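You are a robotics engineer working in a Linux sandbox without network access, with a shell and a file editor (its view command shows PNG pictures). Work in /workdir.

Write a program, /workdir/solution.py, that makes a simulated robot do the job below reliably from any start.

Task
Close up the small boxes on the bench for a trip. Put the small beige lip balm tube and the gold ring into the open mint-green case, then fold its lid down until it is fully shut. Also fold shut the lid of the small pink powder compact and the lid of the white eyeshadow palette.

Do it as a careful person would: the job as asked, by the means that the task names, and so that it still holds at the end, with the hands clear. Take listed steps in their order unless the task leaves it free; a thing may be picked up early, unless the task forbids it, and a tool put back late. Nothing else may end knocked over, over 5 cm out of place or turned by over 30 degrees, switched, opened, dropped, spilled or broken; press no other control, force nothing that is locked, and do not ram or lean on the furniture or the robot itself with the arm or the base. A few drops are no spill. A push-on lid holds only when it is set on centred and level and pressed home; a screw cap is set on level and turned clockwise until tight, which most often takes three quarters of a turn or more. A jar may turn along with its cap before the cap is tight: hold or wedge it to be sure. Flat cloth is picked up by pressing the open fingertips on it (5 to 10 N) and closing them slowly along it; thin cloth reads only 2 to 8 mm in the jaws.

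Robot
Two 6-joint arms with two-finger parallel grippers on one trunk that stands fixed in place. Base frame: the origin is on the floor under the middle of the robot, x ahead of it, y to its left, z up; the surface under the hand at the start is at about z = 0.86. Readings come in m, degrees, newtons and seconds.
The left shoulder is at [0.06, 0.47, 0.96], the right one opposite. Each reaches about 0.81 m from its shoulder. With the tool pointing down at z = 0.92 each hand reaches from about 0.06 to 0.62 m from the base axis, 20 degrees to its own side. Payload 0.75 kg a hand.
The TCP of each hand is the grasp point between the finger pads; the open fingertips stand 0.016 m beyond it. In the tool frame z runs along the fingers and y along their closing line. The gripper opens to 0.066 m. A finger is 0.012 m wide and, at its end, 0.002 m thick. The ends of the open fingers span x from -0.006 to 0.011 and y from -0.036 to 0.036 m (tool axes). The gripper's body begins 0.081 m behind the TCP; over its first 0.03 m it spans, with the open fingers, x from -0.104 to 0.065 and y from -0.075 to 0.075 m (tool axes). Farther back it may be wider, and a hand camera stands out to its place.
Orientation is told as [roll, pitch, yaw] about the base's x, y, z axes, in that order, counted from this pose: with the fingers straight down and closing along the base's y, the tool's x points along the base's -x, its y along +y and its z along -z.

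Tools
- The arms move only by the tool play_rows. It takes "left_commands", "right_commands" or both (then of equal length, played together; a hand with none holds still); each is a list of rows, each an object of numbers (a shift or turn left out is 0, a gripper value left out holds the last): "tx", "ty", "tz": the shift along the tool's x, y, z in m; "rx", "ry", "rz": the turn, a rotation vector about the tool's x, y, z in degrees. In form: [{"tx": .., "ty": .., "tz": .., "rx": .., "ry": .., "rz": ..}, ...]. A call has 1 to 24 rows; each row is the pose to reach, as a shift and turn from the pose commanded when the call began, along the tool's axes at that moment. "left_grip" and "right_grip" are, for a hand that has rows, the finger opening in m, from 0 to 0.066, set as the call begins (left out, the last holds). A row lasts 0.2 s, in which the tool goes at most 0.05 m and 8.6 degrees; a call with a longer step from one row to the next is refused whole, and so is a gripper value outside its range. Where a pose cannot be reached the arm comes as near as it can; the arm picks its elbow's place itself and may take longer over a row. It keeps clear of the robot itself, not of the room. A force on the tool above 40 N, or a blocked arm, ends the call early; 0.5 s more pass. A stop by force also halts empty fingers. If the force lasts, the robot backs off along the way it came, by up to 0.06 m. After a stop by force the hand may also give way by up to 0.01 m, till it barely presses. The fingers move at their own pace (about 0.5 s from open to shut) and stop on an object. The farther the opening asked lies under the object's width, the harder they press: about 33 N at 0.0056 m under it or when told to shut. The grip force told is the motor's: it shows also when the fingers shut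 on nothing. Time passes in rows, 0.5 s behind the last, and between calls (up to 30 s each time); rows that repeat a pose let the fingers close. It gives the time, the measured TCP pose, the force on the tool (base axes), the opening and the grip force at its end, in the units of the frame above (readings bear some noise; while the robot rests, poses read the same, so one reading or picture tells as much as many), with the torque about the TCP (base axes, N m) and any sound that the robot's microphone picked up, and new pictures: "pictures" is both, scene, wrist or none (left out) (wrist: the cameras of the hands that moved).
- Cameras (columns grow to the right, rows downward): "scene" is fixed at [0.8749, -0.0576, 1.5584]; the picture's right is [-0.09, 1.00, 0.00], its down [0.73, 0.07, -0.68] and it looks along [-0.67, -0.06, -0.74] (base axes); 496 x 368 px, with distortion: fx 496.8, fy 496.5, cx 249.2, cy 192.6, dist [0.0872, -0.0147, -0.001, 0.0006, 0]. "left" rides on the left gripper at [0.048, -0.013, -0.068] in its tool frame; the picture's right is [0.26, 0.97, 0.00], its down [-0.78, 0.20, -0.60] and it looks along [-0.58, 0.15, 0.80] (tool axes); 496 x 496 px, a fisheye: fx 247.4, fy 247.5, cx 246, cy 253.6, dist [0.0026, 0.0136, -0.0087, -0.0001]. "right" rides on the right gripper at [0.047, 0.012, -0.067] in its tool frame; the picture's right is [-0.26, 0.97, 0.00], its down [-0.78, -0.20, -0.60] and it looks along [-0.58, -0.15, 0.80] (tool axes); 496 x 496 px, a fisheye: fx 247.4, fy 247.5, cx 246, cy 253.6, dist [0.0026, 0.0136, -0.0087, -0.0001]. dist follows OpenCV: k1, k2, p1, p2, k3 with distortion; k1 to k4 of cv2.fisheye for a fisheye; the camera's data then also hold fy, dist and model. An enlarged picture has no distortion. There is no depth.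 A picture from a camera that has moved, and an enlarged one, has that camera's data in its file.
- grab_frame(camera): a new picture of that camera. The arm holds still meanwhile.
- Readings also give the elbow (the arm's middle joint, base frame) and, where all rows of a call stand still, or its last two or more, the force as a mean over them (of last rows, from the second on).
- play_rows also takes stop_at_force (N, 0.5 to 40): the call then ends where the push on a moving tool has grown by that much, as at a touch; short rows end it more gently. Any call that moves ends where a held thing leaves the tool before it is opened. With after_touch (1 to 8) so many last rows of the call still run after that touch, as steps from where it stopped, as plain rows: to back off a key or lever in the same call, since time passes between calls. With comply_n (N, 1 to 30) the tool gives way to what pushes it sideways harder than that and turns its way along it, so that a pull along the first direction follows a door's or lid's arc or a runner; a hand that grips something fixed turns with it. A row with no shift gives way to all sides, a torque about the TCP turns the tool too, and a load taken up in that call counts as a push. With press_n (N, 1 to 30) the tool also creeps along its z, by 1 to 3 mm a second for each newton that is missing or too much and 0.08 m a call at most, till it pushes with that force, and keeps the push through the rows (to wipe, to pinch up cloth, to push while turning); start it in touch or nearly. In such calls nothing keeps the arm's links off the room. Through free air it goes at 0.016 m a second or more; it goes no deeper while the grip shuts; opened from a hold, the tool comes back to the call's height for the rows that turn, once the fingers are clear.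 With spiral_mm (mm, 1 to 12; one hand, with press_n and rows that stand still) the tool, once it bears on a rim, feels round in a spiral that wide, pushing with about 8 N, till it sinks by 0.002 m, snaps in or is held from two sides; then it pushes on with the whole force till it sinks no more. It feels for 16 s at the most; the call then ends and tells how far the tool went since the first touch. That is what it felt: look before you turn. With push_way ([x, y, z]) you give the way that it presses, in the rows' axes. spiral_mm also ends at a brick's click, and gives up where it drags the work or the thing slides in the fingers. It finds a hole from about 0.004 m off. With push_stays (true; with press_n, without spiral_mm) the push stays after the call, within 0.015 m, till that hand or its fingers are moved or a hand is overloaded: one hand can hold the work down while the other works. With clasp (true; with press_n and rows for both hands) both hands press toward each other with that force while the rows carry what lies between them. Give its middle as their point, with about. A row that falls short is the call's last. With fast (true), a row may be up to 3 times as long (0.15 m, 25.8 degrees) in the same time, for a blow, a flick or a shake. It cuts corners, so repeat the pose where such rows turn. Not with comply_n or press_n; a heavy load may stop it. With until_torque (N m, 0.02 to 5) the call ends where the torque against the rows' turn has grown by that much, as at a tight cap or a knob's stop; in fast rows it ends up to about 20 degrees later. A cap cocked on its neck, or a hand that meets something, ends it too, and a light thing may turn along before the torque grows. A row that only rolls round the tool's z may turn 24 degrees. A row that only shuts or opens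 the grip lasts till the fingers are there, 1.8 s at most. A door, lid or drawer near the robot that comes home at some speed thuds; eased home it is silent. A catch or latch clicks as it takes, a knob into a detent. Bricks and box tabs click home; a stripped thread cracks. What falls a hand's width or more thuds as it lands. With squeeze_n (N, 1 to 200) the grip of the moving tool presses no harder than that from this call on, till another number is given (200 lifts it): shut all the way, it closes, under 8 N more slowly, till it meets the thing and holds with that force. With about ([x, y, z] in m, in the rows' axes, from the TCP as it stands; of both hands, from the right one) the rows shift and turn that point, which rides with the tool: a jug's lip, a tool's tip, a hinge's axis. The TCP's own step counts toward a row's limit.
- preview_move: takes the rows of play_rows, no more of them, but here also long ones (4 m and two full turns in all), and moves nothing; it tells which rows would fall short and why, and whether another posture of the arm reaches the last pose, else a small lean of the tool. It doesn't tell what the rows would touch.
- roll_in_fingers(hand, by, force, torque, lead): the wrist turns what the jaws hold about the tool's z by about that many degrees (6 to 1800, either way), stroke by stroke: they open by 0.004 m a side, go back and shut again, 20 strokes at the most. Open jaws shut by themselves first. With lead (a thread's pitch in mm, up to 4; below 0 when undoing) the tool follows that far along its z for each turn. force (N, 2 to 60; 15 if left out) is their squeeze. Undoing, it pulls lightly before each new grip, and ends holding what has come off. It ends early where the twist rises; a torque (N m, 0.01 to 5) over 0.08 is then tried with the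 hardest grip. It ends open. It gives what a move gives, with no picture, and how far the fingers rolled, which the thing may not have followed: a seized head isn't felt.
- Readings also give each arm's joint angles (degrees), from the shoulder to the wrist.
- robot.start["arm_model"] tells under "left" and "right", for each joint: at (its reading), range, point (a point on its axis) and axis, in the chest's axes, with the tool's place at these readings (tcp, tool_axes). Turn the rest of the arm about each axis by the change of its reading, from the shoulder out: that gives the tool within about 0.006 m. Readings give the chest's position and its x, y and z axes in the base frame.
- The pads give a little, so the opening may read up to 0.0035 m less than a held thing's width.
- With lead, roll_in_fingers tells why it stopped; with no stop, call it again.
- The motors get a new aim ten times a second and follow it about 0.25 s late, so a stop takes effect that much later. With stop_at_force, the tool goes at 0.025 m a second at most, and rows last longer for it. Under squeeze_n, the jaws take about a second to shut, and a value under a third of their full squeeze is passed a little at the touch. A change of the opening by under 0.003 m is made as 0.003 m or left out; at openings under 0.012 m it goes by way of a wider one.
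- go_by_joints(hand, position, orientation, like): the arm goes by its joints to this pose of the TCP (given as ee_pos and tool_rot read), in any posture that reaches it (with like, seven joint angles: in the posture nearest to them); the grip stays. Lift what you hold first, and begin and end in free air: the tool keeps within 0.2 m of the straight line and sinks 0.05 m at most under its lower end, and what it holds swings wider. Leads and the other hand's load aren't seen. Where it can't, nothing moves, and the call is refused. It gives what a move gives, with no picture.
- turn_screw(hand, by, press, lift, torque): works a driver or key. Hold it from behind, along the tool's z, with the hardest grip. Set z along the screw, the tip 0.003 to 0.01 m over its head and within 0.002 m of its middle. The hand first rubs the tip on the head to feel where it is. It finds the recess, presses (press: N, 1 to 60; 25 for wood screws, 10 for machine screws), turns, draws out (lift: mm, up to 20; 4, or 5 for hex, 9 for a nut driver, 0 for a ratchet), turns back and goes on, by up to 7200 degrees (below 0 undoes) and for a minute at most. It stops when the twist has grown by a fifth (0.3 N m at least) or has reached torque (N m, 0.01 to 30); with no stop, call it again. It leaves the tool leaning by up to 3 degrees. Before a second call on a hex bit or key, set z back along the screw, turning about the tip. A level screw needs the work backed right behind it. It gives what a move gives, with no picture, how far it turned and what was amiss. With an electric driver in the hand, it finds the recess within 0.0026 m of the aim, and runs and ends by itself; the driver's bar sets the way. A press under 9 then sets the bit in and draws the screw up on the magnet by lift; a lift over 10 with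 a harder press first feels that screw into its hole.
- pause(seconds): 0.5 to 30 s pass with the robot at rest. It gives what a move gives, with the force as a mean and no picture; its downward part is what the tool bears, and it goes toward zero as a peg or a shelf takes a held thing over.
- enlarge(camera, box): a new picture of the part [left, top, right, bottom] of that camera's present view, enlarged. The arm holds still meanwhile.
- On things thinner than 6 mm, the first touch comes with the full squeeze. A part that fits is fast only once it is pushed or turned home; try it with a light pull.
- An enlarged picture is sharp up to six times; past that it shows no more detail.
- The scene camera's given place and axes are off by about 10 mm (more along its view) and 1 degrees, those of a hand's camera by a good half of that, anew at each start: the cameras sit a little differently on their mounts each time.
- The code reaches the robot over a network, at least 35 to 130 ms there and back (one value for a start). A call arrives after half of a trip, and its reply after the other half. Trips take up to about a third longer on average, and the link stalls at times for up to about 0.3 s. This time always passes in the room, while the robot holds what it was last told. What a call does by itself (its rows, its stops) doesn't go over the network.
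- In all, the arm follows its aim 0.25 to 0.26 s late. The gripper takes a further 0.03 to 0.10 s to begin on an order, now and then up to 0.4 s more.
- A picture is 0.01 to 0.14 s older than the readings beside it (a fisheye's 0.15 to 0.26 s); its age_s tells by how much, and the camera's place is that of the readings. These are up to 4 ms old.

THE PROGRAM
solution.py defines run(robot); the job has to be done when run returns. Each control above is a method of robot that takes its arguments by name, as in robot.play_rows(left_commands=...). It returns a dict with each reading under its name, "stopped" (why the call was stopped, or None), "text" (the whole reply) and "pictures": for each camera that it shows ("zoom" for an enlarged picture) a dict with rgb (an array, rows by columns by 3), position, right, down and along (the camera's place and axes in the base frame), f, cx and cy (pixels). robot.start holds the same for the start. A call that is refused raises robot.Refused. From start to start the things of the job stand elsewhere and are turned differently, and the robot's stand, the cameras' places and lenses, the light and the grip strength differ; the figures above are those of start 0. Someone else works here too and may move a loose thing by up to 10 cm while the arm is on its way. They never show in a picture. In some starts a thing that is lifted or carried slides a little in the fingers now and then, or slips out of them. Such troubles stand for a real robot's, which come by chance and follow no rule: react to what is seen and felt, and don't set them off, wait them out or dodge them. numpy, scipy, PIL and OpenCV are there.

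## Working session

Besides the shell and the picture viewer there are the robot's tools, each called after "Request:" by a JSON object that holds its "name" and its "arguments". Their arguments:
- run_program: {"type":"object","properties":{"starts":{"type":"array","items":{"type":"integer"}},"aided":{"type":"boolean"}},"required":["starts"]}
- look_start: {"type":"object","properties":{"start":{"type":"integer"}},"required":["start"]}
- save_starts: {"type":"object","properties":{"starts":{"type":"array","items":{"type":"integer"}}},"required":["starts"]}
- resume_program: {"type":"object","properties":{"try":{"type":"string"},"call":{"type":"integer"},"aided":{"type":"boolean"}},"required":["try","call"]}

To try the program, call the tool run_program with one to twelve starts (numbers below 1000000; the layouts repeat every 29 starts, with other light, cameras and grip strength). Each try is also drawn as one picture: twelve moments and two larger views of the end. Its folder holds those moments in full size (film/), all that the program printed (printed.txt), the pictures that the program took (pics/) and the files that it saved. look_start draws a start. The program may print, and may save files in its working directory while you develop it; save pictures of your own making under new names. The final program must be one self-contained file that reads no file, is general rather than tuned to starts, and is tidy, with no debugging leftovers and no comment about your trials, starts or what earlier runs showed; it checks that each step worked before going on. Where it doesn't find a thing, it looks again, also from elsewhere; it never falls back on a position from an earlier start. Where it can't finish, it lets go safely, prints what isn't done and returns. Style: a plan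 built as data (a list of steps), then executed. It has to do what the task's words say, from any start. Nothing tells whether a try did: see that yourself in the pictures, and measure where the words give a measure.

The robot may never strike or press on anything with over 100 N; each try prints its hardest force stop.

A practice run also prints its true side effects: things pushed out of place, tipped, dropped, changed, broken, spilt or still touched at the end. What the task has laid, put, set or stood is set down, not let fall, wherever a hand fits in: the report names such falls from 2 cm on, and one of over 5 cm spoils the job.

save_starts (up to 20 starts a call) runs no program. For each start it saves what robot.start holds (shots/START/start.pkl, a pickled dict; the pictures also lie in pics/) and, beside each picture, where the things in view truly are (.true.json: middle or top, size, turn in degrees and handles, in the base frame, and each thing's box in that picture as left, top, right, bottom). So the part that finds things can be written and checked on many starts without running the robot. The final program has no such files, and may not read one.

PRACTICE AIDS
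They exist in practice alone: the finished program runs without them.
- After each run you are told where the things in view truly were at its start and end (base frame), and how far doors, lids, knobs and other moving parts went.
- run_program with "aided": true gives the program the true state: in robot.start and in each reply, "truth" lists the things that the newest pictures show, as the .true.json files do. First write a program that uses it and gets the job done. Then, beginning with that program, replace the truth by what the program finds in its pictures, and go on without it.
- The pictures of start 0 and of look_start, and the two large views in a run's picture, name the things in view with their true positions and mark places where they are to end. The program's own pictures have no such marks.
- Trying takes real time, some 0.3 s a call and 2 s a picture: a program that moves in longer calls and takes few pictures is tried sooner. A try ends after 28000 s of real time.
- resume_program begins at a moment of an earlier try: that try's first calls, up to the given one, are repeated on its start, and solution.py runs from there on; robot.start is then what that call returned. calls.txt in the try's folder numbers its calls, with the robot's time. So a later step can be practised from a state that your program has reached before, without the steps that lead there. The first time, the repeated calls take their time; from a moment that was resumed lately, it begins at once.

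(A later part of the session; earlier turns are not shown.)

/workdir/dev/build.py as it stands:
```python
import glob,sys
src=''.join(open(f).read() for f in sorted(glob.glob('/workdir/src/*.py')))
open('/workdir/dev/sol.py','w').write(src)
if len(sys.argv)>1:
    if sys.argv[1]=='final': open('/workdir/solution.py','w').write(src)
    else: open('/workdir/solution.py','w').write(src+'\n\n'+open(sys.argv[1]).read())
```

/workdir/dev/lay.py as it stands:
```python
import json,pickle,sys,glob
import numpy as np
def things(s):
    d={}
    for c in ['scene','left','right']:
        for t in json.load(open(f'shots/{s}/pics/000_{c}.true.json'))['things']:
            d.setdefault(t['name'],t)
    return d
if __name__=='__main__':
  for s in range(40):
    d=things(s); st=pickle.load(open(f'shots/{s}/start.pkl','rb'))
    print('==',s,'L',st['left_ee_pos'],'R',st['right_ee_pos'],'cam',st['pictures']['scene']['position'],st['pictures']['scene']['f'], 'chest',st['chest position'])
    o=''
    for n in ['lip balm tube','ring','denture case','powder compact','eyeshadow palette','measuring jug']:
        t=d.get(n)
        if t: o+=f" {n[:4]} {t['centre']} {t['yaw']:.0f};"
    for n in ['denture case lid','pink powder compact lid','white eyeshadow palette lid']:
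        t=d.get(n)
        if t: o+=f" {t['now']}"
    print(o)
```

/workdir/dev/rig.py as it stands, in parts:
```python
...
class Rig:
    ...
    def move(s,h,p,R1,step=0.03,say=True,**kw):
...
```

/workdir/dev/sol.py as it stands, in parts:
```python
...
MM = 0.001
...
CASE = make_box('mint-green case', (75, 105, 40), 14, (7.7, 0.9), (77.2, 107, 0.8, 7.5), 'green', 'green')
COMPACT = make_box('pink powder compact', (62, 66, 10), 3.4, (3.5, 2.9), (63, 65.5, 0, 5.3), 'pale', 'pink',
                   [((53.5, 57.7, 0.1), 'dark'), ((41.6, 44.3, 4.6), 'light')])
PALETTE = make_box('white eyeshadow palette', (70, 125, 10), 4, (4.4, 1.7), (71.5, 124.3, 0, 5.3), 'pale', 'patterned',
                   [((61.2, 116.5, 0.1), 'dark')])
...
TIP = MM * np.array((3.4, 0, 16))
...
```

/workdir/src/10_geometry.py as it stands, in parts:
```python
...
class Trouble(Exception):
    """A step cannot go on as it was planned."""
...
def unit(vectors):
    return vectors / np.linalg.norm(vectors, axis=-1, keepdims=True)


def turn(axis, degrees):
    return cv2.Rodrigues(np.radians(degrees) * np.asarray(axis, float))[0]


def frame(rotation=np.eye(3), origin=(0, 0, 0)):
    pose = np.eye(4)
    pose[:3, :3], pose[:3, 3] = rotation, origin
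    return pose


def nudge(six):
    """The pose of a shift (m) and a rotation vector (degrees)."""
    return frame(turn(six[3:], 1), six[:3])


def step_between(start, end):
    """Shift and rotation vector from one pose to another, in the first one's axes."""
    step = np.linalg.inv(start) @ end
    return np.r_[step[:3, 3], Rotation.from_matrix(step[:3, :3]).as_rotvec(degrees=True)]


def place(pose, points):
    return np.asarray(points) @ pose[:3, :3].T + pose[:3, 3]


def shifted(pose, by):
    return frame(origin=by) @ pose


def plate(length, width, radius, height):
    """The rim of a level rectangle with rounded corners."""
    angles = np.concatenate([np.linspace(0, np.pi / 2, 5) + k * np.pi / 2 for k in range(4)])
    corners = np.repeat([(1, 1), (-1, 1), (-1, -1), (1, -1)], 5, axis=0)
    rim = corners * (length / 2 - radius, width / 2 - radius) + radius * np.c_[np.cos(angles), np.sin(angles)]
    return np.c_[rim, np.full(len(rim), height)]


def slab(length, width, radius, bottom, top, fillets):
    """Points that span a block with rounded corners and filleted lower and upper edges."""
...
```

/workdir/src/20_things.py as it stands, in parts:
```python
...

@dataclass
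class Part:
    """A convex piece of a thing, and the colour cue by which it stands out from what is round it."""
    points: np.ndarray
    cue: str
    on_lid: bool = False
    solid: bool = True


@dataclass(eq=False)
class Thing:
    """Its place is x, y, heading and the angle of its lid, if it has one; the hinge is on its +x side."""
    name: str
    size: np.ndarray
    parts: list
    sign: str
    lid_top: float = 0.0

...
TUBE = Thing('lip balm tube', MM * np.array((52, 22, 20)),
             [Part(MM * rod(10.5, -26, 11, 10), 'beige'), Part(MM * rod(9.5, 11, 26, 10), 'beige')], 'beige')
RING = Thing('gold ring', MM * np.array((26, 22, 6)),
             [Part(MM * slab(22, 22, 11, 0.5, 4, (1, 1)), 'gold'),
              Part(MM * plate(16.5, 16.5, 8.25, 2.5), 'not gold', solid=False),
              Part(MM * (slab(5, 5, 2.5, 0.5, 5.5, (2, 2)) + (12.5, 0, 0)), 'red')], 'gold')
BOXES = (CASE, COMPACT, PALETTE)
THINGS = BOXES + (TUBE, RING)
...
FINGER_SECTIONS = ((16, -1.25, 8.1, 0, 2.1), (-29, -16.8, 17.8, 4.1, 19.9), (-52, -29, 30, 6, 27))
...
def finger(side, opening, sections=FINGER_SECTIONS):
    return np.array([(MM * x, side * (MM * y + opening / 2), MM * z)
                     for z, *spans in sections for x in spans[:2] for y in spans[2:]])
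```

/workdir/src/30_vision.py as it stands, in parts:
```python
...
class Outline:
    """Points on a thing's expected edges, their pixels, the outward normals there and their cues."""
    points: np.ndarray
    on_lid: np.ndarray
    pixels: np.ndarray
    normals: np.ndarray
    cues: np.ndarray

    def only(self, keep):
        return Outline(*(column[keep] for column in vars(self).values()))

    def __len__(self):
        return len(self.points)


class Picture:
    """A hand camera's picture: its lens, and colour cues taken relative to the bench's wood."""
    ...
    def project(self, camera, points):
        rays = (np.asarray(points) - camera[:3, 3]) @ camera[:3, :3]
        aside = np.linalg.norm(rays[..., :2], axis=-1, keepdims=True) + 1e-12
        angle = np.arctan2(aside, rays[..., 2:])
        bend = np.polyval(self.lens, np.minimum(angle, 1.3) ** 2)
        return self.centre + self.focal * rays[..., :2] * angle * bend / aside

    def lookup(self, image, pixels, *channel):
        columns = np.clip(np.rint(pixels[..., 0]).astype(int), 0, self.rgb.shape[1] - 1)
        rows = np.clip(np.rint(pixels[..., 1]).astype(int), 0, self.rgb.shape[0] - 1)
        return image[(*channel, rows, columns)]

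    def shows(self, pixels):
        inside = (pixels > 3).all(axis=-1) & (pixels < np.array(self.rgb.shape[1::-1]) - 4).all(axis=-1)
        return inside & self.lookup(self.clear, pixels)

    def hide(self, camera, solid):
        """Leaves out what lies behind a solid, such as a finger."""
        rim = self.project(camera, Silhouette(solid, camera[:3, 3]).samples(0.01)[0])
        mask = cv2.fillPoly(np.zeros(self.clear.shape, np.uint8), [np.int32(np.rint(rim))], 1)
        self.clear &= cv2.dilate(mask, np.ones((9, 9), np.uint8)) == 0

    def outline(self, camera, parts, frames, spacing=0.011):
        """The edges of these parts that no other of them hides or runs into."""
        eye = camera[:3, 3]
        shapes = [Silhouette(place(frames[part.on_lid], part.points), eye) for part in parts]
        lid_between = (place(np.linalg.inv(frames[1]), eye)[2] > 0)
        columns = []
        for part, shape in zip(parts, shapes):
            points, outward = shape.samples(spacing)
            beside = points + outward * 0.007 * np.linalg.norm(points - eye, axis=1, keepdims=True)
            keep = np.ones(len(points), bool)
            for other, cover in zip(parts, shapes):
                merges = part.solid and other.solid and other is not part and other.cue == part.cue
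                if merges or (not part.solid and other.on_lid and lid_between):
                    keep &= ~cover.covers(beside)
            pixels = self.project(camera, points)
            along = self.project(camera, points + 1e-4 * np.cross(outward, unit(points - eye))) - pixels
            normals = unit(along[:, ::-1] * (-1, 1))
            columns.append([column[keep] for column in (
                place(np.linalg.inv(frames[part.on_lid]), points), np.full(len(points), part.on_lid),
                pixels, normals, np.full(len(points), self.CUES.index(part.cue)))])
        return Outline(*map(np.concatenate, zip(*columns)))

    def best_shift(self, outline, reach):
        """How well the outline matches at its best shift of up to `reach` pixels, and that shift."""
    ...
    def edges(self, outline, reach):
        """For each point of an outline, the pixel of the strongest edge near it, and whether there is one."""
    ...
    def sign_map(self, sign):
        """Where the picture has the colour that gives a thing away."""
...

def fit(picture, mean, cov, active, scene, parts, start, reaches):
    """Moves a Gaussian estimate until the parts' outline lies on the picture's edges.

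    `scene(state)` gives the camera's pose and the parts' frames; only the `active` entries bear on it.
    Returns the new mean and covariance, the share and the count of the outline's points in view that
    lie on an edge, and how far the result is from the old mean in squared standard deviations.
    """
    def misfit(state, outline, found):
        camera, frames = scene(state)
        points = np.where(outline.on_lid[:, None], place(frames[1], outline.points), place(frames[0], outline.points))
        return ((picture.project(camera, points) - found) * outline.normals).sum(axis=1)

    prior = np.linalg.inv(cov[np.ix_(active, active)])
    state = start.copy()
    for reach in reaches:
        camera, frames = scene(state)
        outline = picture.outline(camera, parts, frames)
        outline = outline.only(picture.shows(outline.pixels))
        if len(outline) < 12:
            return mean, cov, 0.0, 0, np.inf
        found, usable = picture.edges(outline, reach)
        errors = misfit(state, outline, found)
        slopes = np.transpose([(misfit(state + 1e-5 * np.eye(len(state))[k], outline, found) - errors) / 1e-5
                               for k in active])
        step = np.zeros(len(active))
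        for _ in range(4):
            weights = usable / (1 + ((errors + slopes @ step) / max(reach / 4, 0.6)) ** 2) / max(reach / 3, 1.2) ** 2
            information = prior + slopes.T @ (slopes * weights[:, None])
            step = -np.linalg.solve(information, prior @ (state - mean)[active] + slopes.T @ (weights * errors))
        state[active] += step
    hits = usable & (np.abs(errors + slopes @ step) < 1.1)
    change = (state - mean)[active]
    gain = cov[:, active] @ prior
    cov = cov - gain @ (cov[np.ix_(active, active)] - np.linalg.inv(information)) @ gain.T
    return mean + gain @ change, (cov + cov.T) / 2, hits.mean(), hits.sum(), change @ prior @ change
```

View /workdir/dev/a.png

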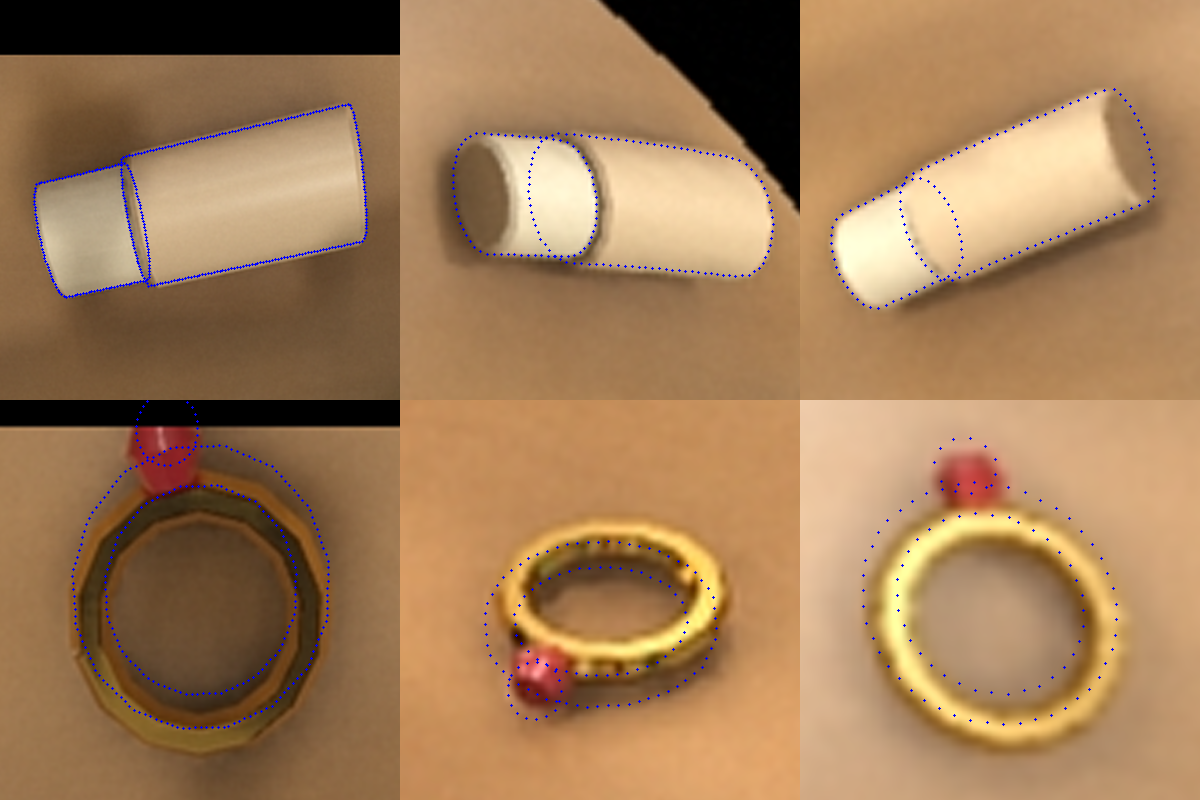

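```bash
cd /workdir; python3 - <<'E'
s=open('src/20_things.py').read()
s=s.replace("slab(22, 22, 11, 0.5, 4, (1, 1))","slab(21.6, 21.6, 10.8, 1.3, 4.7, (1.2, 1.2))").replace("plate(16.5, 16.5, 8.25, 2.5)","plate(15.4, 15.4, 7.7, 3)").replace("(12.5, 0, 0)","(12.8, 0, 0)")
open('src/20_things.py','w').write(s)
E
cat > src/40_bench.py <<'E'

# ---------------------------------------------------------------- what is known of the bench

class Bench:
    """One joint estimate of the bench's height, the things' places and the errors of the arms' joints."""

    HEIGHT = 0.86
    OFFSET_SPREAD = np.array((1.5, 1.0, 1.0, 3.0, 3.0, 3.0))
    PLAY_SPREAD = np.array((0.15, 0.4, 0.4, 0.2, 0.35, 0.3))
    MOVED_SPREAD = np.array((0.03, 0.03, 20, 20))

    def __init__(self, sides):
        spreads = {'height': [0.003]}
        for side in sides:
            spreads[side, 'offset'], spreads[side, 'play'] = self.OFFSET_SPREAD, self.PLAY_SPREAD
        spreads.update({thing: self.MOVED_SPREAD for thing in THINGS})
        ends = np.cumsum([len(spread) for spread in spreads.values()])
        self.slot = {key: np.arange(end - len(spreads[key]), end) for key, end in zip(spreads, ends)}
        self.cov = np.diag(np.concatenate(list(spreads.values())) ** 2)
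        self.mean = np.zeros(len(self.cov))
        self.mean[0] = self.HEIGHT
        self.known = set()

    @property
    def height(self):
        return self.mean[0]

    def where(self, thing):
        return self.mean[self.slot[thing]]

    def body(self, thing):
        return thing.frames(self.where(thing), self.height)[0]

    def solids(self, thing):
        frames = thing.frames(self.where(thing), self.height)
        return [place(frames[part.on_lid], part.points) for part in thing.parts if part.solid]

    def joint_error(self, side, state=None):
        state = self.mean if state is None else state
        return state[self.slot[side, 'offset']] + state[self.slot[side, 'play']]

    def loosen_play(self, side, travel):
        """The further a joint has turned, the less its last seen play holds."""
        slot, kept = self.slot[side, 'play'], np.ones(len(self.mean))
        kept[slot] = 0.95 * np.exp(-np.abs(travel) / 8)
        self.mean = self.mean * kept
        self.cov = self.cov * np.outer(kept, kept)
        self.cov[slot, slot] += (1 - kept[slot] ** 2) * self.PLAY_SPREAD ** 2

    def _view(self, arm, thing):
        def scene(state):
            return arm.camera(state), thing.frames(state[self.slot[thing]], state[0])
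        return scene

    def _on_bench(self, camera, picture, pixel, height):
        ray = picture.ray(camera, pixel)
        return (camera[:3, 3] + ray * (self.height + height - camera[2, 3]) / min(ray[2], -0.05))[:2]

    def in_view(self, arm, picture, thing):
        """The share of the thing's expected outline that the picture shows."""
        camera, frames = self._view(arm, thing)(self.mean)
        return picture.shows(picture.outline(camera, thing.parts, frames).pixels).mean()

    def _clues(self, arm, picture, thing):
        """Places on the bench that have the thing's colour, the likeliest first."""
        camera = arm.camera(self.mean)
        heat = cv2.GaussianBlur(np.float32(picture.sign_map(thing.sign)), (0, 0), 150 * thing.size[:2].min() + 2)
        peaks = np.argwhere((heat == cv2.dilate(heat, np.ones((21, 21)))) & (heat > 0.04))
        spots = [self._on_bench(camera, picture, peak[::-1], thing.size[2])
                 for peak in sorted(peaks, key=lambda peak: -heat[tuple(peak)])]
        spots = [spot for spot in spots if np.linalg.norm(spot - camera[:2, 3]) < 0.33]
        return spots[:8]

    def _match(self, arm, picture, thing, guesses, slack):
        """Tries guesses at a thing's place, each shifted by up to `slack`, and fits the best of them."""
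        slot, scene, camera = self.slot[thing], self._view(arm, thing), arm.camera(self.mean)
        ranked = []
        for guess in guesses:
            middle = np.r_[guess[:2], self.height + thing.size[2]]
            outline = picture.outline(camera, thing.parts, thing.frames(guess, self.height))
            reach = 2 * int(min(picture.focal[0] * slack / np.linalg.norm(middle - camera[:3, 3]), 36) / 2 + 1)
            score, shift = picture.best_shift(outline, reach)
            spot = self._on_bench(camera, picture, picture.project(camera, middle) + shift, thing.size[2])
            ranked.append((score, np.r_[spot, guess[2:]]))
        active = np.r_[0, self.slot[arm.side, 'offset'], self.slot[arm.side, 'play'], slot]
        loose = self.cov.copy()
        loose[slot], loose[:, slot] = 0, 0
        loose[slot, slot] = self.MOVED_SPREAD ** 2
        fits = []
        for _, guess in sorted(ranked, key=lambda entry: -entry[0])[:1 + len(guesses) // 12][:4]:
            start = self.mean.copy()
            start[slot] = guess
            fits.append(fit(picture, start, loose, active, scene, thing.parts, start, (8, 6, 4, 3, 3)))
        best = max(fits, key=lambda found: found.share * found.count ** 0.25, default=None)
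        if best is None or not self._convincing(picture, thing, scene, best):
            return False
        if thing in self.known:
            best.mean[slot[2]] += 360 * round((self.mean - best.mean)[slot[2]] / 360)
            unmoved = fit(picture, self.mean, self.cov, active, scene, thing.parts, best.mean, (3, 3))
            if unmoved.share > best.share - 0.04 and unmoved.surprise < best.surprise + 20:
                best = unmoved
        self.mean, self.cov = best.mean, best.cov
        self.known.add(thing)
        return True

    def _convincing(self, picture, thing, scene, found):
        camera, frames = scene(found.mean)
        outline = picture.outline(camera, thing.parts, frames)
        if found.share < 0.68 or found.count < 0.45 * len(outline) or found.surprise > 50:
            return False
        if thing is RING:
            stone = picture.project(camera, place(frames[0], thing.parts[-1].points.mean(axis=0)))
            return picture.lookup(picture.redness, stone) > 0.2
        return thing is TUBE or -6 < found.mean[self.slot[thing]][3] < 125

    def follow(self, arm, picture, thing, lid_angles=None):
        """Finds a known thing near where it was."""
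        if thing not in self.known or self.in_view(arm, picture, thing) < 0.4:
            return False
        x, y, heading, lid = self.where(thing)
        guesses = [np.array((x, y, heading + swing, angle)) for swing in (0, -8, 8) for angle in lid_angles or (lid,)]
        return self._match(arm, picture, thing, guesses, 0.02)

    def search(self, arm, picture, thing, lid_angles=(100,)):
        """Finds a thing anywhere in the picture, turned any way."""
        guesses = [np.r_[spot, heading, angle] for spot in self._clues(arm, picture, thing)
                   for heading in range(0, 360, 15) for angle in (lid_angles if thing in BOXES else (0,))]
        return self._match(arm, picture, thing, guesses, 0.45 * thing.size[:2].max())

E
cat > src/50_arm.py <<'E'

# ---------------------------------------------------------------- the arms

class Arm:
    """One arm. Its poses are true ones: the readings, corrected by the estimated joint errors."""

    TURNING = [0, 1, 3, 4, 5, 6]
    LEAST_ELBOW = 18

    def __init__(self, robot, side, bench, readings):
        self.robot, self.side, self.bench, self.readings = robot, side, bench, readings
        model = robot.start['arm_model'][side]
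        chest = frame(np.transpose(readings['chest axes']), readings['chest position'])
        self.zero, self.limits, points, axes = (np.array(model[key], float)[self.TURNING]
                                                for key in ('at', 'range', 'point', 'axis'))
        self.limits += (3, -3)
        self.limits[2, 0] = self.LEAST_ELBOW
        self.points, self.axes = place(chest, points), unit(axes @ chest[:3, :3].T)
        self.tool = chest @ frame(Rotation.from_matrix(np.transpose(model['tool_axes'])).as_matrix(), model['tcp'])
        self.mount = np.linalg.inv(self.read_pose) @ Picture(robot.start['pictures'][side]).stated
        self.mount_known = False
        self.joints_at_picture = self.joints

    # readings

    @property
    def joints(self):
        return np.array(self.readings[self.side + '_joint angles'])[self.TURNING]

    @property
    def opening(self):
        return self.readings[self.side + '_opening']

    @property
    def read_pose(self):
        rotation = Rotation.from_euler('xyz', self.readings[self.side + '_tool_rot'], degrees=True).as_matrix()
        return frame(rotation * (-1, 1, -1), self.readings[self.side + '_ee_pos'])

    @property
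    def pose(self):
        return self.correction(self.joints) @ self.read_pose

    def camera(self, state):
        return self.correction(self.joints, state) @ self.read_pose @ self.mount

    # kinematics

    def links(self, joints):
        poses = [np.eye(4)]
        for axis, point, angle in zip(self.axes, self.points, joints - self.zero):
            rotation = turn(axis, angle)
            poses.append(poses[-1] @ frame(rotation, point - rotation @ point))
        return poses

    def forward(self, joints):
        return self.links(joints)[-1] @ self.tool

    def correction(self, joints, state=None):
        return self.forward(joints + self.bench.joint_error(self.side, state)) @ np.linalg.inv(self.forward(joints))

    def solve(self, pose, seed=None):
        """The joint readings that give this pose, and whether they lie within the arm's easy range."""
        error = self.bench.joint_error(self.side)
        joints = self.natural(pose) if seed is None else seed + error
        for _ in range(25):
            links = self.links(joints)
            now = links[-1] @ self.tool
            miss = (step_between(now, pose).reshape(2, 3) @ now[:3, :3].T * [[300], [1]]).ravel()
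            if np.abs(miss).max() < 0.02:
                break
            axes = np.array([link[:3, :3] @ axis for link, axis in zip(links, self.axes)])
            levers = now[:3, 3] - [place(link, point) for link, point in zip(links, self.points)]
            slopes = np.c_[np.radians(300) * np.cross(axes, levers), axes].T
            step = np.linalg.solve(slopes.T @ slopes + 1e-3 * np.eye(6), slopes.T @ miss)
            joints = joints + step * min(1, 30 / np.abs(step).max())
            joints[2] = max(joints[2], 6)
        joints = (joints - error + 180) % 360 - 180
        within = (joints > self.limits[:, 0]).all() and (joints < self.limits[:, 1]).all()
        return joints, bool(within and np.abs(miss).max() < 0.1)

    def natural(self, pose):
        """An elbow-up posture that points at the pose."""
        reach = pose[:3, 3] - self.points[0]
        waist = np.degrees(np.arctan2(reach[1], reach[0])) * self.axes[0, 2]
        joints = np.array((waist, 10, 70, 0, 90, 0))
        across = self.forward(joints)[:3, :2].T @ pose[:3, 1]
        joints[5] = np.degrees(np.arctan2(-across[0], across[1])) * np.sign(self.axes[5] @ self.tool[:3, 2])
        return joints

    # pictures

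    def picture(self, shot=None):
        """A new picture with the fingers left out. The first ones also tell how the camera truly sits."""
        picture = Picture(shot or self.robot.grab_frame(camera=self.side)['pictures'][self.side])
        if not self.mount_known:
            self.find_mount(picture)
        for side in (1, -1):
            picture.hide(self.mount, finger(side, self.opening))
        self.bench.loosen_play(self.side, self.joints - self.joints_at_picture)
        self.joints_at_picture = self.joints
        return picture

    def find_mount(self, picture):
        parts = [Part(finger(side, self.opening, FINGER_SECTIONS[:2]), 'finger') for side in (1, -1)]

        def scene(state):
            return self.mount @ nudge(state), (np.eye(4), np.eye(4))

        def near_tips(outline):
            return outline.points[:, 2] > -0.02

        cov = np.diag([0.005] * 3 + [0.35] * 3) ** 2
        found = fit(picture, np.zeros(6), cov, np.arange(6), scene, parts, np.zeros(6),
                    (45, 30, 20, 12, 8, 5, 3, 3), near_tips)
        if found.share > 0.7:
            self.mount, self.mount_known = scene(found.mean)[0], True

    # motion

    def play(self, poses, grip=None, **options):
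        """Plays one call of rows through these poses; gives the reason if it was stopped."""
        start, joints, rows = self.read_pose, self.joints, []
        for pose in poses:
            joints = self.solve(pose, joints)[0]
            step = step_between(start, np.linalg.inv(self.correction(joints)) @ pose)
            rows.append(dict(zip(('tx', 'ty', 'tz', 'rx', 'ry', 'rz'), map(float, step))))
        return self.send(rows, grip, **options)

    def send(self, rows, grip=None, **options):
        if grip is not None:
            options[self.side + '_grip'] = float(grip)
        reply = self.robot.play_rows(**{self.side + '_commands': rows}, **options)
        self.readings.update(reply)
        return reply['stopped']

    def trace(self, waypoints, pace=0.03, grip=None, **options):
        """Goes straight from waypoint to waypoint, at most `pace` metres a row."""
        poses = [self.pose]
        for waypoint in waypoints:
            start = poses[-1]
            step = step_between(start, waypoint)
            count = int(max(np.linalg.norm(step[:3]) / pace, np.linalg.norm(step[3:]) / 7.5)) + 1
            poses += [start @ nudge(step * (k + 1) / count) for k in range(count)]
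        for first in range(1, len(poses), 24):
            stopped = self.play(poses[first:first + 24], grip, **options)
            if stopped:
                return stopped
        return None

    def settle(self, pose, within=0.0015, tries=3):
        """Works off what the soft joints have left of a move."""
        for _ in range(tries):
            miss = step_between(self.pose, pose)
            if np.linalg.norm(miss[:3]) < within and np.linalg.norm(miss[3:]) < 0.8:
                break
            if self.trace([pose], pace=0.015):
                break

    def swing(self, pose, floor, grip=None):
        """Goes by the joints to a pose, with the TCP no lower than `floor` on the way."""
        goal, reachable = self.solve(pose)
        if not reachable:
            raise Trouble('a pose is out of reach')
        error, start = self.bench.joint_error(self.side), self.joints
        way = [self.forward(start + (goal - start) * share + error) for share in np.linspace(0, 1, 5)]
        steps = np.array([step_between(a, b) for a, b in zip(way, way[1:])])
        count = int(4 * max(np.linalg.norm(steps[:, :3], axis=1).max() / 0.036,
                            np.linalg.norm(steps[:, 3:], axis=1).max() / 7)) + 1
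        way = [self.forward(start + (goal - start) * (k + 1) / count + error) for k in range(count)]
        return self.trace([shifted(pose, Z * max(floor - pose[2, 3], 0)) for pose in way], 0.04, grip)

E
python3 - <<'E'
s=open('/workdir/src/30_vision.py').read()
s=s.replace('''    def lookup(self''','''    def ray(self, camera, pixel):
        offset = (pixel - self.centre) / self.focal
        angles = np.linspace(0, 1.3, 60)
        angle = np.interp(np.linalg.norm(offset), angles * np.polyval(self.lens, angles ** 2), angles)
        return camera[:3, :3] @ np.r_[np.sin(angle) * unit(offset + 1e-12), np.cos(angle)]

    def lookup(self''')
a=s.index('def fit(')
s=s[:a]+'''@dataclass
class Fit:
    """An estimate after a picture: the share and count of outline points in view that lie on an edge,
    and how far it moved from the estimate before, in squared standard deviations."""
    mean: np.ndarray
    cov: np.ndarray
    share: float = 0.0
    count: int = 0
    surprise: float = np.inf


def fit(picture, mean, cov, active, scene, parts, start, reaches, wanted=None):
    """Moves a Gaussian estimate, from `start` on, until the parts' outline lies on the picture's edges.

    `scene(state)` gives the camera's pose and the parts' frames; only the `active` entries bear on it.
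    """
'''+s[s.index('    def misfit'):]
s=s.replace("outline = outline.only(picture.shows(outline.pixels))","outline = outline.only(picture.shows(outline.pixels) & (wanted(outline) if wanted else True))")
s=s.replace("return mean, cov, 0.0, 0, np.inf","return Fit(mean, cov)").replace("return mean + gain @ change, (cov + cov.T) / 2, hits.mean(), hits.sum(), change @ prior @ change","return Fit(mean + gain @ change, (cov + cov.T) / 2, hits.mean(), hits.sum(), change @ prior @ change)")
open('/workdir/src/30_vision.py','w').write(s)
E
python3 dev/build.py
cat > dev/tv.py <<'E'
import sys,time,pickle; sys.path.insert(0,'dev')
import numpy as np, sol, cv2
from lay import things
np.set_printoptions(linewidth=200,suppress=True)
NAME={sol.CASE:'denture case',sol.COMPACT:'powder compact',sol.PALETTE:'eyeshadow palette',sol.TUBE:'lip balm tube',sol.RING:'ring'}
class R: pass
def setup(st):
    r=R(); r.start=st; b=sol.Bench(('left','right')); rd=dict(st); return b,rd,{h:sol.Arm(r,h,b,rd) for h in('left','right')}
if __name__=='__main__':
  for s in map(int,sys.argv[1:]):
    st=pickle.load(open(f'shots/{s}/start.pkl','rb')); T=things(s); t0=time.time(); b,rd,arms=setup(st); o=f'{s:2d}'
    for h,arm in arms.items():
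        pic=arm.picture(st['pictures'][h]); o+=f' {h[0]}{int(arm.mount_known)}:'
        for th in sol.THINGS:
            o+=('f' if b.follow(arm,pic,th) else 'S' if b.search(arm,pic,th) else '-')
    for th in sol.THINGS:
        if th in b.known:
            w=b.where(th); o+=f' |{(w[0]-T[NAME[th]]["centre"][0])*1000:4.0f}{(w[1]-T[NAME[th]]["centre"][1])*1000:4.0f}{(w[2]+180)%360-180:5.0f}'+(f'{w[3]:4.0f}' if th in sol.BOXES else '')
        else: o+=' |   --        '
    print(o,f'{time.time()-t0:.1f}s',flush=True)
E
export OMP_NUM_THREADS=1; python3 dev/tv.py $(seq 0 19) > /tmp/a.txt & python3 dev/tv.py $(seq 20 39) > /tmp/b.txt; wait; cat /tmp/a.txt /tmp/b.txt
```

```text
 0 l1:----S r1:---S- |   --         |   --         |   --         | -21  24  -87 |  -4   1 -180 5.3s
 1 l1:--S-- r1:-S--- |   --         | -10   4   -1  94 |   3   0    1 100 |   --         |   --         7.4s
 2 l1:S-S-S r1:f---f |   1   4    1 101 |   --         |  -0   4    0 100 |   --         |   3   2  177 6.1s
 3 l1:-SSSS r1:-f-ff |   --         |   1  -8   -0 100 |   2  -8    0  99 |   1  -7  -90 |   4  -8  180 3.8s
 4 l1:--SSS r1:-S--- |   --         |  -2  -2   -2 100 |   1   2   -0 100 | 254 352   97 |   2   3  179 6.9s
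 5 l1:--S-- r1:-S-SS |   --         |   4  -4   -1 101 | -22  22  179  94 | 156-117  -94 |  12  -1  176 5.3s
 6 l1:-SSSS r1:-SfSf |   --         |  -2  -5   -1 101 |   7  -1   -1 101 |   0  -1  -92 |   6  -1  174 5.1s
 7 l1:--S-- r1:-S-S- |   --         |  -6  -9   -3 102 |   1  -1    1  99 |   1  -5  -94 |   --         4.3s
 8 l1:SSSSS r1:ff-Sf |   7 -11   -3 100 |  -2 -11   -3 100 |  15 -10   -3 100 |   3  -7  -92 |  12  -7  177 4.2s
 9 l1:--S-- r1:-S-SS |   --         |  -1   0   -2 101 |   1  18    2 104 |   1   3  -91 |   7   4  178 4.5s
10 l1:--SS- r1:-S-fS |   --         |   1   3    1 100 | -10   6    2 100 |  -1   2  -89 |  -2   2  173 3.4s
11 l1:--SSS r1:-S-SS |   --         |  -4   1    0 105 |   7   4    0 100 |  -5   1  -89 |  -6  -2  176 5.1s
12 l1:--SSS r1:-SfSf |   --         |  -9  -5   -2 101 |   4   0   -2 100 |  -5  -1  -91 |   2  -1  176 4.6s
13 l1:--SSS r1:S--Sf |  -2  -8   -2 100 |   --         |   2  -8   -1  99 |  -4  -5  -92 |   2  -6  180 5.8s
14 l1:--SSS r1:S--fS |   6   4 -178  96 |   --         |   1  -4   -1 100 |   8  -1  -87 |   2   1 -180 5.0s
15 l1:--S-- r1:-SfSS |   --         |   5  -6   -0 101 |   6  -3    0 100 |   5  -5  -90 |   7  -5  180 5.1s
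16 l1:S-SS- r1:-S-SS |  -5  -2   -2 100 |  -3   0   -3 101 |   3  -2   -2 100 |   3   5  -93 |  13   6  173 5.6s
17 l1:--SSS r1:S--ff |  -3  -4   -4  98 |   --         |  -1  -8   -1  99 |  -7   2  -93 |   4  -0  172 5.1s
18 l1:SSSS- r1:-f-SS |   3   2    7 102 |  28  20   89  89 | -21   1    7 100 |  24  27  -91 |  29  35 -173 5.1s
19 l1:SSSS- r1:SffSS |   4  -5    0 100 |   5  -5   -0 100 |   3  -3    1 101 |   5  -6  -90 |   6  -6  174 5.2s
20 l1:--SSS r1:-S-Sf |   --         |   7  -6    1 101 |   1  -6    0  99 |   5  -7  -89 |   3  -4 -177 6.4s
21 l1:-SS-S r1:-f-SS |   --         |   6  -8   -2 100 |   9  -7   -0 100 |  10  -5  -92 |  17  -6  175 5.9s
22 l1:--SS- r1:S--S- |   8  -9   -2 100 |   --         |   1  -3   -0  99 |   6  -7  -93 |   --         4.8s
23 l1:--SSS r1:-S-ff |   --         |  -4  -2   -1  99 |   3  -3   -1  99 |  -2   1  -91 |   3  -1  179 5.4s
24 l1:--SSS r1:SS-f- |  18 -11   -3  99 |   8 -13  176 102 |  18  -4  180 101 |  12  -5  -91 |  15  -2 -178 4.5s
25 l1:--SS- r1:-S-fS |   --         |  16  -6  176 104 |  12   4    1  99 |  19   2  -94 |  33   5  176 4.2s
26 l1:SSSSS r1:fffSf |   2   1    1 100 |   4  -0    1 101 |   1   1    1 100 |   3  -0  -90 |   4  -1  178 4.4s
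27 l1:--SSS r1:-S-ff |   --         |   3  -1  174 103 |   9   1   -1  99 |   6   8  -91 |  18  19  178 4.4s
28 l1:--SSS r1:SSf-f |   0   1   -1 100 |  -4  -1   -1 100 |   4   3   -1  95 | 258 345   95 |   3   2  176 5.6s
29 l1:--S-- r1:S--S- |  38   2 -176 105 |   --         |   1  -7   -2 101 | -45 -12  -86 |   --         4.4s
30 l1:--SSS r1:S-fSf |  -1  -2   -1 100 |   --         |   1  -0   -0 100 |  -1  -2  -91 |   2  -2  177 5.0s
31 l1:-SSS- r1:-SfSS |   --         |   8  -4 -179  68 |  -0   3    1 101 |   4  -2  -89 |   3  -1  179 5.5s
32 l1:--SSS r1:SSSff |   2  -9   -1 100 |  -2 -11   -1 101 |   6  -9   -1  99 |   0  -8  -92 |   6  -8  179 4.9s
33 l1:--SS- r1:-S-SS |   --         |  -5  -3   -3 101 |  -1   3   -0 100 |  -1   2  -93 |   9   3  173 5.5s
34 l1:--SS- r1:SS-f- |   2  -5   -1 100 |  -0  -6   -1 102 |   8   8    2 100 |   2  -5  -91 |   --         4.7s
35 l1:--SSS r1:SSf-f |  -2  -1   -0 101 |  -2  -3   -0 101 |  -3  -1    0 100 | 255 283  -83 |  -0  -1  180 5.1s
36 l1:S-S-- r1:-S-SS | 117  -2  172 106 |  -6 -11   -3 102 |   5   7    1  99 |  -0  -6  -93 |   8  -7  171 3.9s
37 l1:SSSSS r1:fffSS |   7  -9   -3 100 |  -3  -9   -3 100 |  15  -8   -2 101 |   3  -4  -92 |  13  -4  178 4.7s
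38 l1:--SSS r1:-S-fS |   --         |  -2   0   -1 100 |  -0  16    2 103 |   1   2  -91 |   8   4  176 4.9s
39 l1:---S- r1:SS-S- |   5  11   -1 101 |   3  10   -1  97 |   --         |   3  10  -91 |   --         5.0s
```

```bash
cd /workdir; python3 - <<'E'
s=open('/workdir/src/30_vision.py').read()
s=s.replace('''    """Points on a thing's expected edges, their pixels, the outward normals there and their cues."""
    points: np.ndarray
''','''    """Points on a thing's expected edges, with the part, pixel, outward normal and cue of each."""
    points: np.ndarray
    part: np.ndarray
''')
s=s.replace("for part, shape in zip(parts, shapes):\n            points","for number, (part, shape) in enumerate(zip(parts, shapes)):\n            points")
s=s.replace('''place(np.linalg.inv(frames[part.on_lid]), points), np.full(len(points), part.on_lid),
                pixels, normals, np.full(len(points), self.CUES.index(part.cue)))])''','''place(np.linalg.inv(frames[part.on_lid]), points), np.full(len(points), number),
                np.full(len(points), part.on_lid), pixels, normals, np.full(len(points), self.CUES.index(part.cue)))])''')
s=s.replace('''    """An estimate after a picture: the share and count of outline points in view that lie on an edge,
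    and how far it moved from the estimate before, in squared standard deviations."""
    mean: np.ndarray
    cov: np.ndarray
    share: float = 0.0
    count: int = 0
    surprise: float = np.inf
''','''    """An estimate after a picture, and how far it is from the one before, in squared standard deviations.

    For each part it counts the outline's points: all of them, those in view, and those that lie on an edge.
    """
    mean: np.ndarray
    cov: np.ndarray
    surprise: float
    expected: np.ndarray
    seen: np.ndarray
    hits: np.ndarray

    @property
    def share(self):
        return self.hits.sum() / max(self.seen.sum(), 1)
''')
s=s.replace('''        outline = picture.outline(camera, parts, frames)
        outline = outline.only(picture.shows(outline.pixels) & (wanted(outline) if wanted else True))
        if len(outline) < 12:
            return Fit(mean, cov)''','''        whole = picture.outline(camera, parts, frames)
        outline = whole.only(picture.shows(whole.pixels) & (wanted(whole) if wanted else True))
        if len(outline) < 12:
            return Fit(mean, cov, np.inf, *np.zeros((3, len(parts))))''')
s=s.replace("    return Fit(mean + gain @ change, (cov + cov.T) / 2, hits.mean(), hits.sum(), change @ prior @ change)","""    counts = [np.bincount(numbers, minlength=len(parts)) for numbers in (whole.part, outline.part, outline.part[hits])]
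    return Fit(mean + gain @ change, (cov + cov.T) / 2, change @ prior @ change, *counts)""")
open('/workdir/src/30_vision.py','w').write(s)
s=open('/workdir/src/40_bench.py').read()
a=s.index('        best = max(fits'); b=s.index('        if thing in self.known:')
s=s[:a]+'''        fits = [found for found in fits if self._convincing(picture, thing, scene, found, afresh)]
        if not fits:
            return False
        best = max(fits, key=lambda found: found.share * found.hits.sum() ** 0.25)
'''+s[b:]
a=s.index('    def _convincing'); b=s.index('    def follow')
s=s[:a]+'''    def _convincing(self, picture, thing, scene, found, afresh):
        """Whether enough of the outline was met, and the colours and the lid's angle suit the thing."""
        if found.share < 0.7 or found.hits.sum() < 0.35 * found.expected.sum() or found.surprise > 50:
            return False
        camera, frames = scene(found.mean)

        def colour(image, point):
            return picture.lookup(image, picture.project(camera, place(frames[0], point)))

        if thing is RING:
            return colour(picture.redness, thing.parts[2].points.mean(axis=0)) > 0.2
        if thing is TUBE:
            body, cap = (colour(picture.redness, part.points.mean(axis=0) + Z * 0.004) for part in thing.parts)
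            return found.hits.sum() > 0.62 * found.expected.sum() and -0.26 < body < -0.04 and cap < body - 0.02
        supported = (found.hits >= 0.5 * found.seen - 5).all()
        lid_seen = found.hits[1] > 0.35 * found.expected[1]
        return supported and (lid_seen or not afresh) and -6 < found.mean[self.slot[thing]][3] < 125

'''+s[b:]
s=s.replace("guesses, slack):","guesses, slack, afresh):").replace("guesses, 0.02)","guesses, 0.02, afresh=False)").replace("thing.size[:2].max())","thing.size[:2].max(), afresh=True)")
open('/workdir/src/40_bench.py','w').write(s)
E
cat > dev/x_common.py <<'E'
import pickle
class Tap:
    """logs every call of the robot"""
    def __init__(s,robot): s._r=robot; s.start=robot.start; s.Refused=robot.Refused; s.log=[('start',{},robot.start)]; s.truth={}
    def __getattr__(s,n):
        def f(**kw):
            r=getattr(s._r,n)(**kw); s.log.append((n,kw,r))
            for t in r.get('truth') or []: s.truth[t['name']]=t
            ex=[l for l in r['text'].split('\n') if not l.startswith(('left_','right_','chest','clock','left joints','right joints'))]
            if n!='grab_frame' and ex: print('   *',len(s.log)-1,ex)
            return r
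        return f
    def save(s): pickle.dump(s.log,open('log.pkl','wb'))
def tool(heading,lean=0,side=0):
    return turn(Z,heading)@turn(X,side)@turn(Y,-lean)@np.diag([-1.,1,-1])
def at_tip(R,tip,point=TIP): return frame(R,np.asarray(tip)-R@point)
np.set_printoptions(suppress=True,linewidth=200)
E
cat dev/x_common.py - > dev/x1.py <<'E'
def run(robot):
    robot=Tap(robot); rd=dict(robot.start); b=Bench(('left','right')); arms={h:Arm(robot,h,b,rd) for h in('left','right')}
    T={t['name']:t for t in robot.start['truth']}; c=np.array(T['denture case']['centre'])
    def look(arm,lids=None,th0=None):
        p=arm.picture(); o=''
        for th in THINGS:
            if th is th0: o+='f' if b.follow(arm,p,th,lids) else '-'
            else: o+='f' if b.follow(arm,p,th) else 'S' if th not in b.known and b.search(arm,p,th) else '-'
        return o
    try:
        for h,a in arms.items(): a.picture(robot.start['pictures'][h])
        arms['left'].swing(frame(tool(0),(0.3,0.4,1.1)),1.05)
        for h,th,nm,ln,dy in(('right',CASE,'denture case','denture case lid',0),('right',COMPACT,'powder compact','pink powder compact lid',-.2),('left',PALETTE,'eyeshadow palette','white eyeshadow palette lid',.2)):
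            a=arms[h]
            if h=='left': arms['right'].swing(frame(tool(0),(0.3,-0.4,1.1)),1.05)
            for dx,z,ll in((-0.03,1.06,10),(-0.04,1.0,10)):
                p=frame(tool(0,ll),(c[0]+dx,c[1]+dy,z)); a.swing(p,1.0); print(look(a),b.where(th).round(4),b.height)
            B=b.body(th); L=th.size[0]+0.002; r=L-0.014; lean=10; R=tool(b.where(th)[2],lean)
            def arc(al,off=0):
                so=max(0,(L-r)*np.tan(np.radians(al-(78-lean))))+off
                return at_tip(R,place(B@frame(turn(Y,al),th.pivot),(-r,0,th.lid_top+so)),MM*np.array((8.1,0,16)))
            p=arc(100,0.012); a.trace([shifted(a.pose,Z*0.03),frame(R,(p[0,3],p[1,3],1.03))],grip=0.03); a.trace([p],0.02); a.settle(p)
            def rep(tag):
                robot.grab_frame(camera='scene'); t=robot.truth
                print(tag,'tip',(place(np.linalg.inv(B)@a.pose,TIP)*1000).round(1),'F',rd[h+'_wrist_force'],'lid',t[ln]['now'],t[nm]['centre'],t[nm]['yaw'],t[nm]['tilt'])
            rep('behind')
            for a0,a1 in((100,85),(85,65),(65,40),(40,15),(15,5)):
                a.trace([arc(x) for x in np.linspace(a0,a1,6)],0.006); rep(a1)
            for f in(3,8,16):
                a.send([{}]*8,press_n=f); rep(f'press{f}')
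            a.trace([shifted(a.pose,Z*0.04)],0.02); rep('up')
            a.trace([frame(tool(0,10),(c[0]-0.06,c[1]+dy,0.97))],grip=0.066); print(look(a,(0,10,20,40,70,100),th),b.where(th).round(4))
            a.trace([shifted(a.pose,Z*0.07)])
    finally: robot.save()
E
python3 dev/build.py dev/x1.py; export OMP_NUM_THREADS=1; python3 dev/tv.py 0 4 5 14 18 24 25 28 29 > /tmp/a.txt & python3 dev/tv.py 31 35 36 1 2 3 8 26 > /tmp/b.txt; wait; cat /tmp/a.txt /tmp/b.txt
```

```text
 0 l1:----S r1:----- |   --         |   --         |   --         |   --         |  -4   1 -180 4.7s
 4 l1:--S-S r1:-S--- |   --         |  -2  -3   -2 100 |   1   2   -0 100 |   --         |   2   2  178 7.2s
 5 l1:----- r1:-S--S |   --         |   4  -3   -1 101 |   --         |   --         |   9  -0  179 5.5s
14 l1:--SSS r1:SS-f- |  10   5 -178  96 |  21   1 -178  97 |   1  -4   -1 100 |  12  -0  -87 |  -0  -2  179 5.3s
18 l1:--S-- r1:-S--S |   --         |   1   8   -0  99 | -19   1    7 100 |   --         |   2   5  177 6.7s
24 l1:--SSS r1:SS-f- |  18 -11   -3  99 |   8 -13  176 102 |  18  -4  180 101 |  12  -5  -91 |  15  -2 -178 4.5s
25 l1:--S-- r1:-S-S- |   --         |  15  -1  175 104 |  12   5    1  99 |  20   9   84 |   --         5.1s
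28 l1:--S-- r1:-Sf-S |   --         |  -0  -5   -3 101 |  20  -2   -3  94 |   --         |  16  -0  173 6.8s
29 l1:--S-S r1:S---- |  42   5 -175 106 |   --         |   1  -7   -2 101 |   --         |  -1  -3  179 5.6s
31 l1:S-S-S r1:fSfSf |   6   6    1 100 |   9   6    1 100 |   3  11    1  98 |   7   4  -89 |   7   5 -179 5.0s
35 l1:--S-- r1:SSf-S |   0  -1    0 100 |   1  -3    0 101 |  -1  -1    0 100 |   --         |   2  -2  178 6.0s
36 l1:S-S-- r1:SS-S- | 115 -10 -178 105 |  -8 -12   -3 102 |   5   7    1  99 |  -3  -7  -93 |   --         4.3s
 1 l1:--S-- r1:S---- |   4   2   -1  99 |   --         |   3   0    1 100 |   --         |   --         7.3s
 2 l1:S-S-- r1:f---S |   0   4    1 101 |   --         |  -1   4    0 100 |   --         |   2   1  175 6.8s
 3 l1:--SSS r1:-S-ff |   --         |   3 -10   -0 100 |   7 -10   -0  99 |   4  -8  -91 |   7  -9  179 5.2s
 8 l1:SSS-S r1:fS--f |   7 -11   -5 100 |  -9 -11   -5 101 |  12  -8   -1 100 |   --         |  16  -4  172 6.6s
26 l1:-SSSS r1:-Sfff |   --         |   1  -2    1 101 |  -1   4    1 101 |   0  -1  -90 |   1  -1  178 5.9s
```

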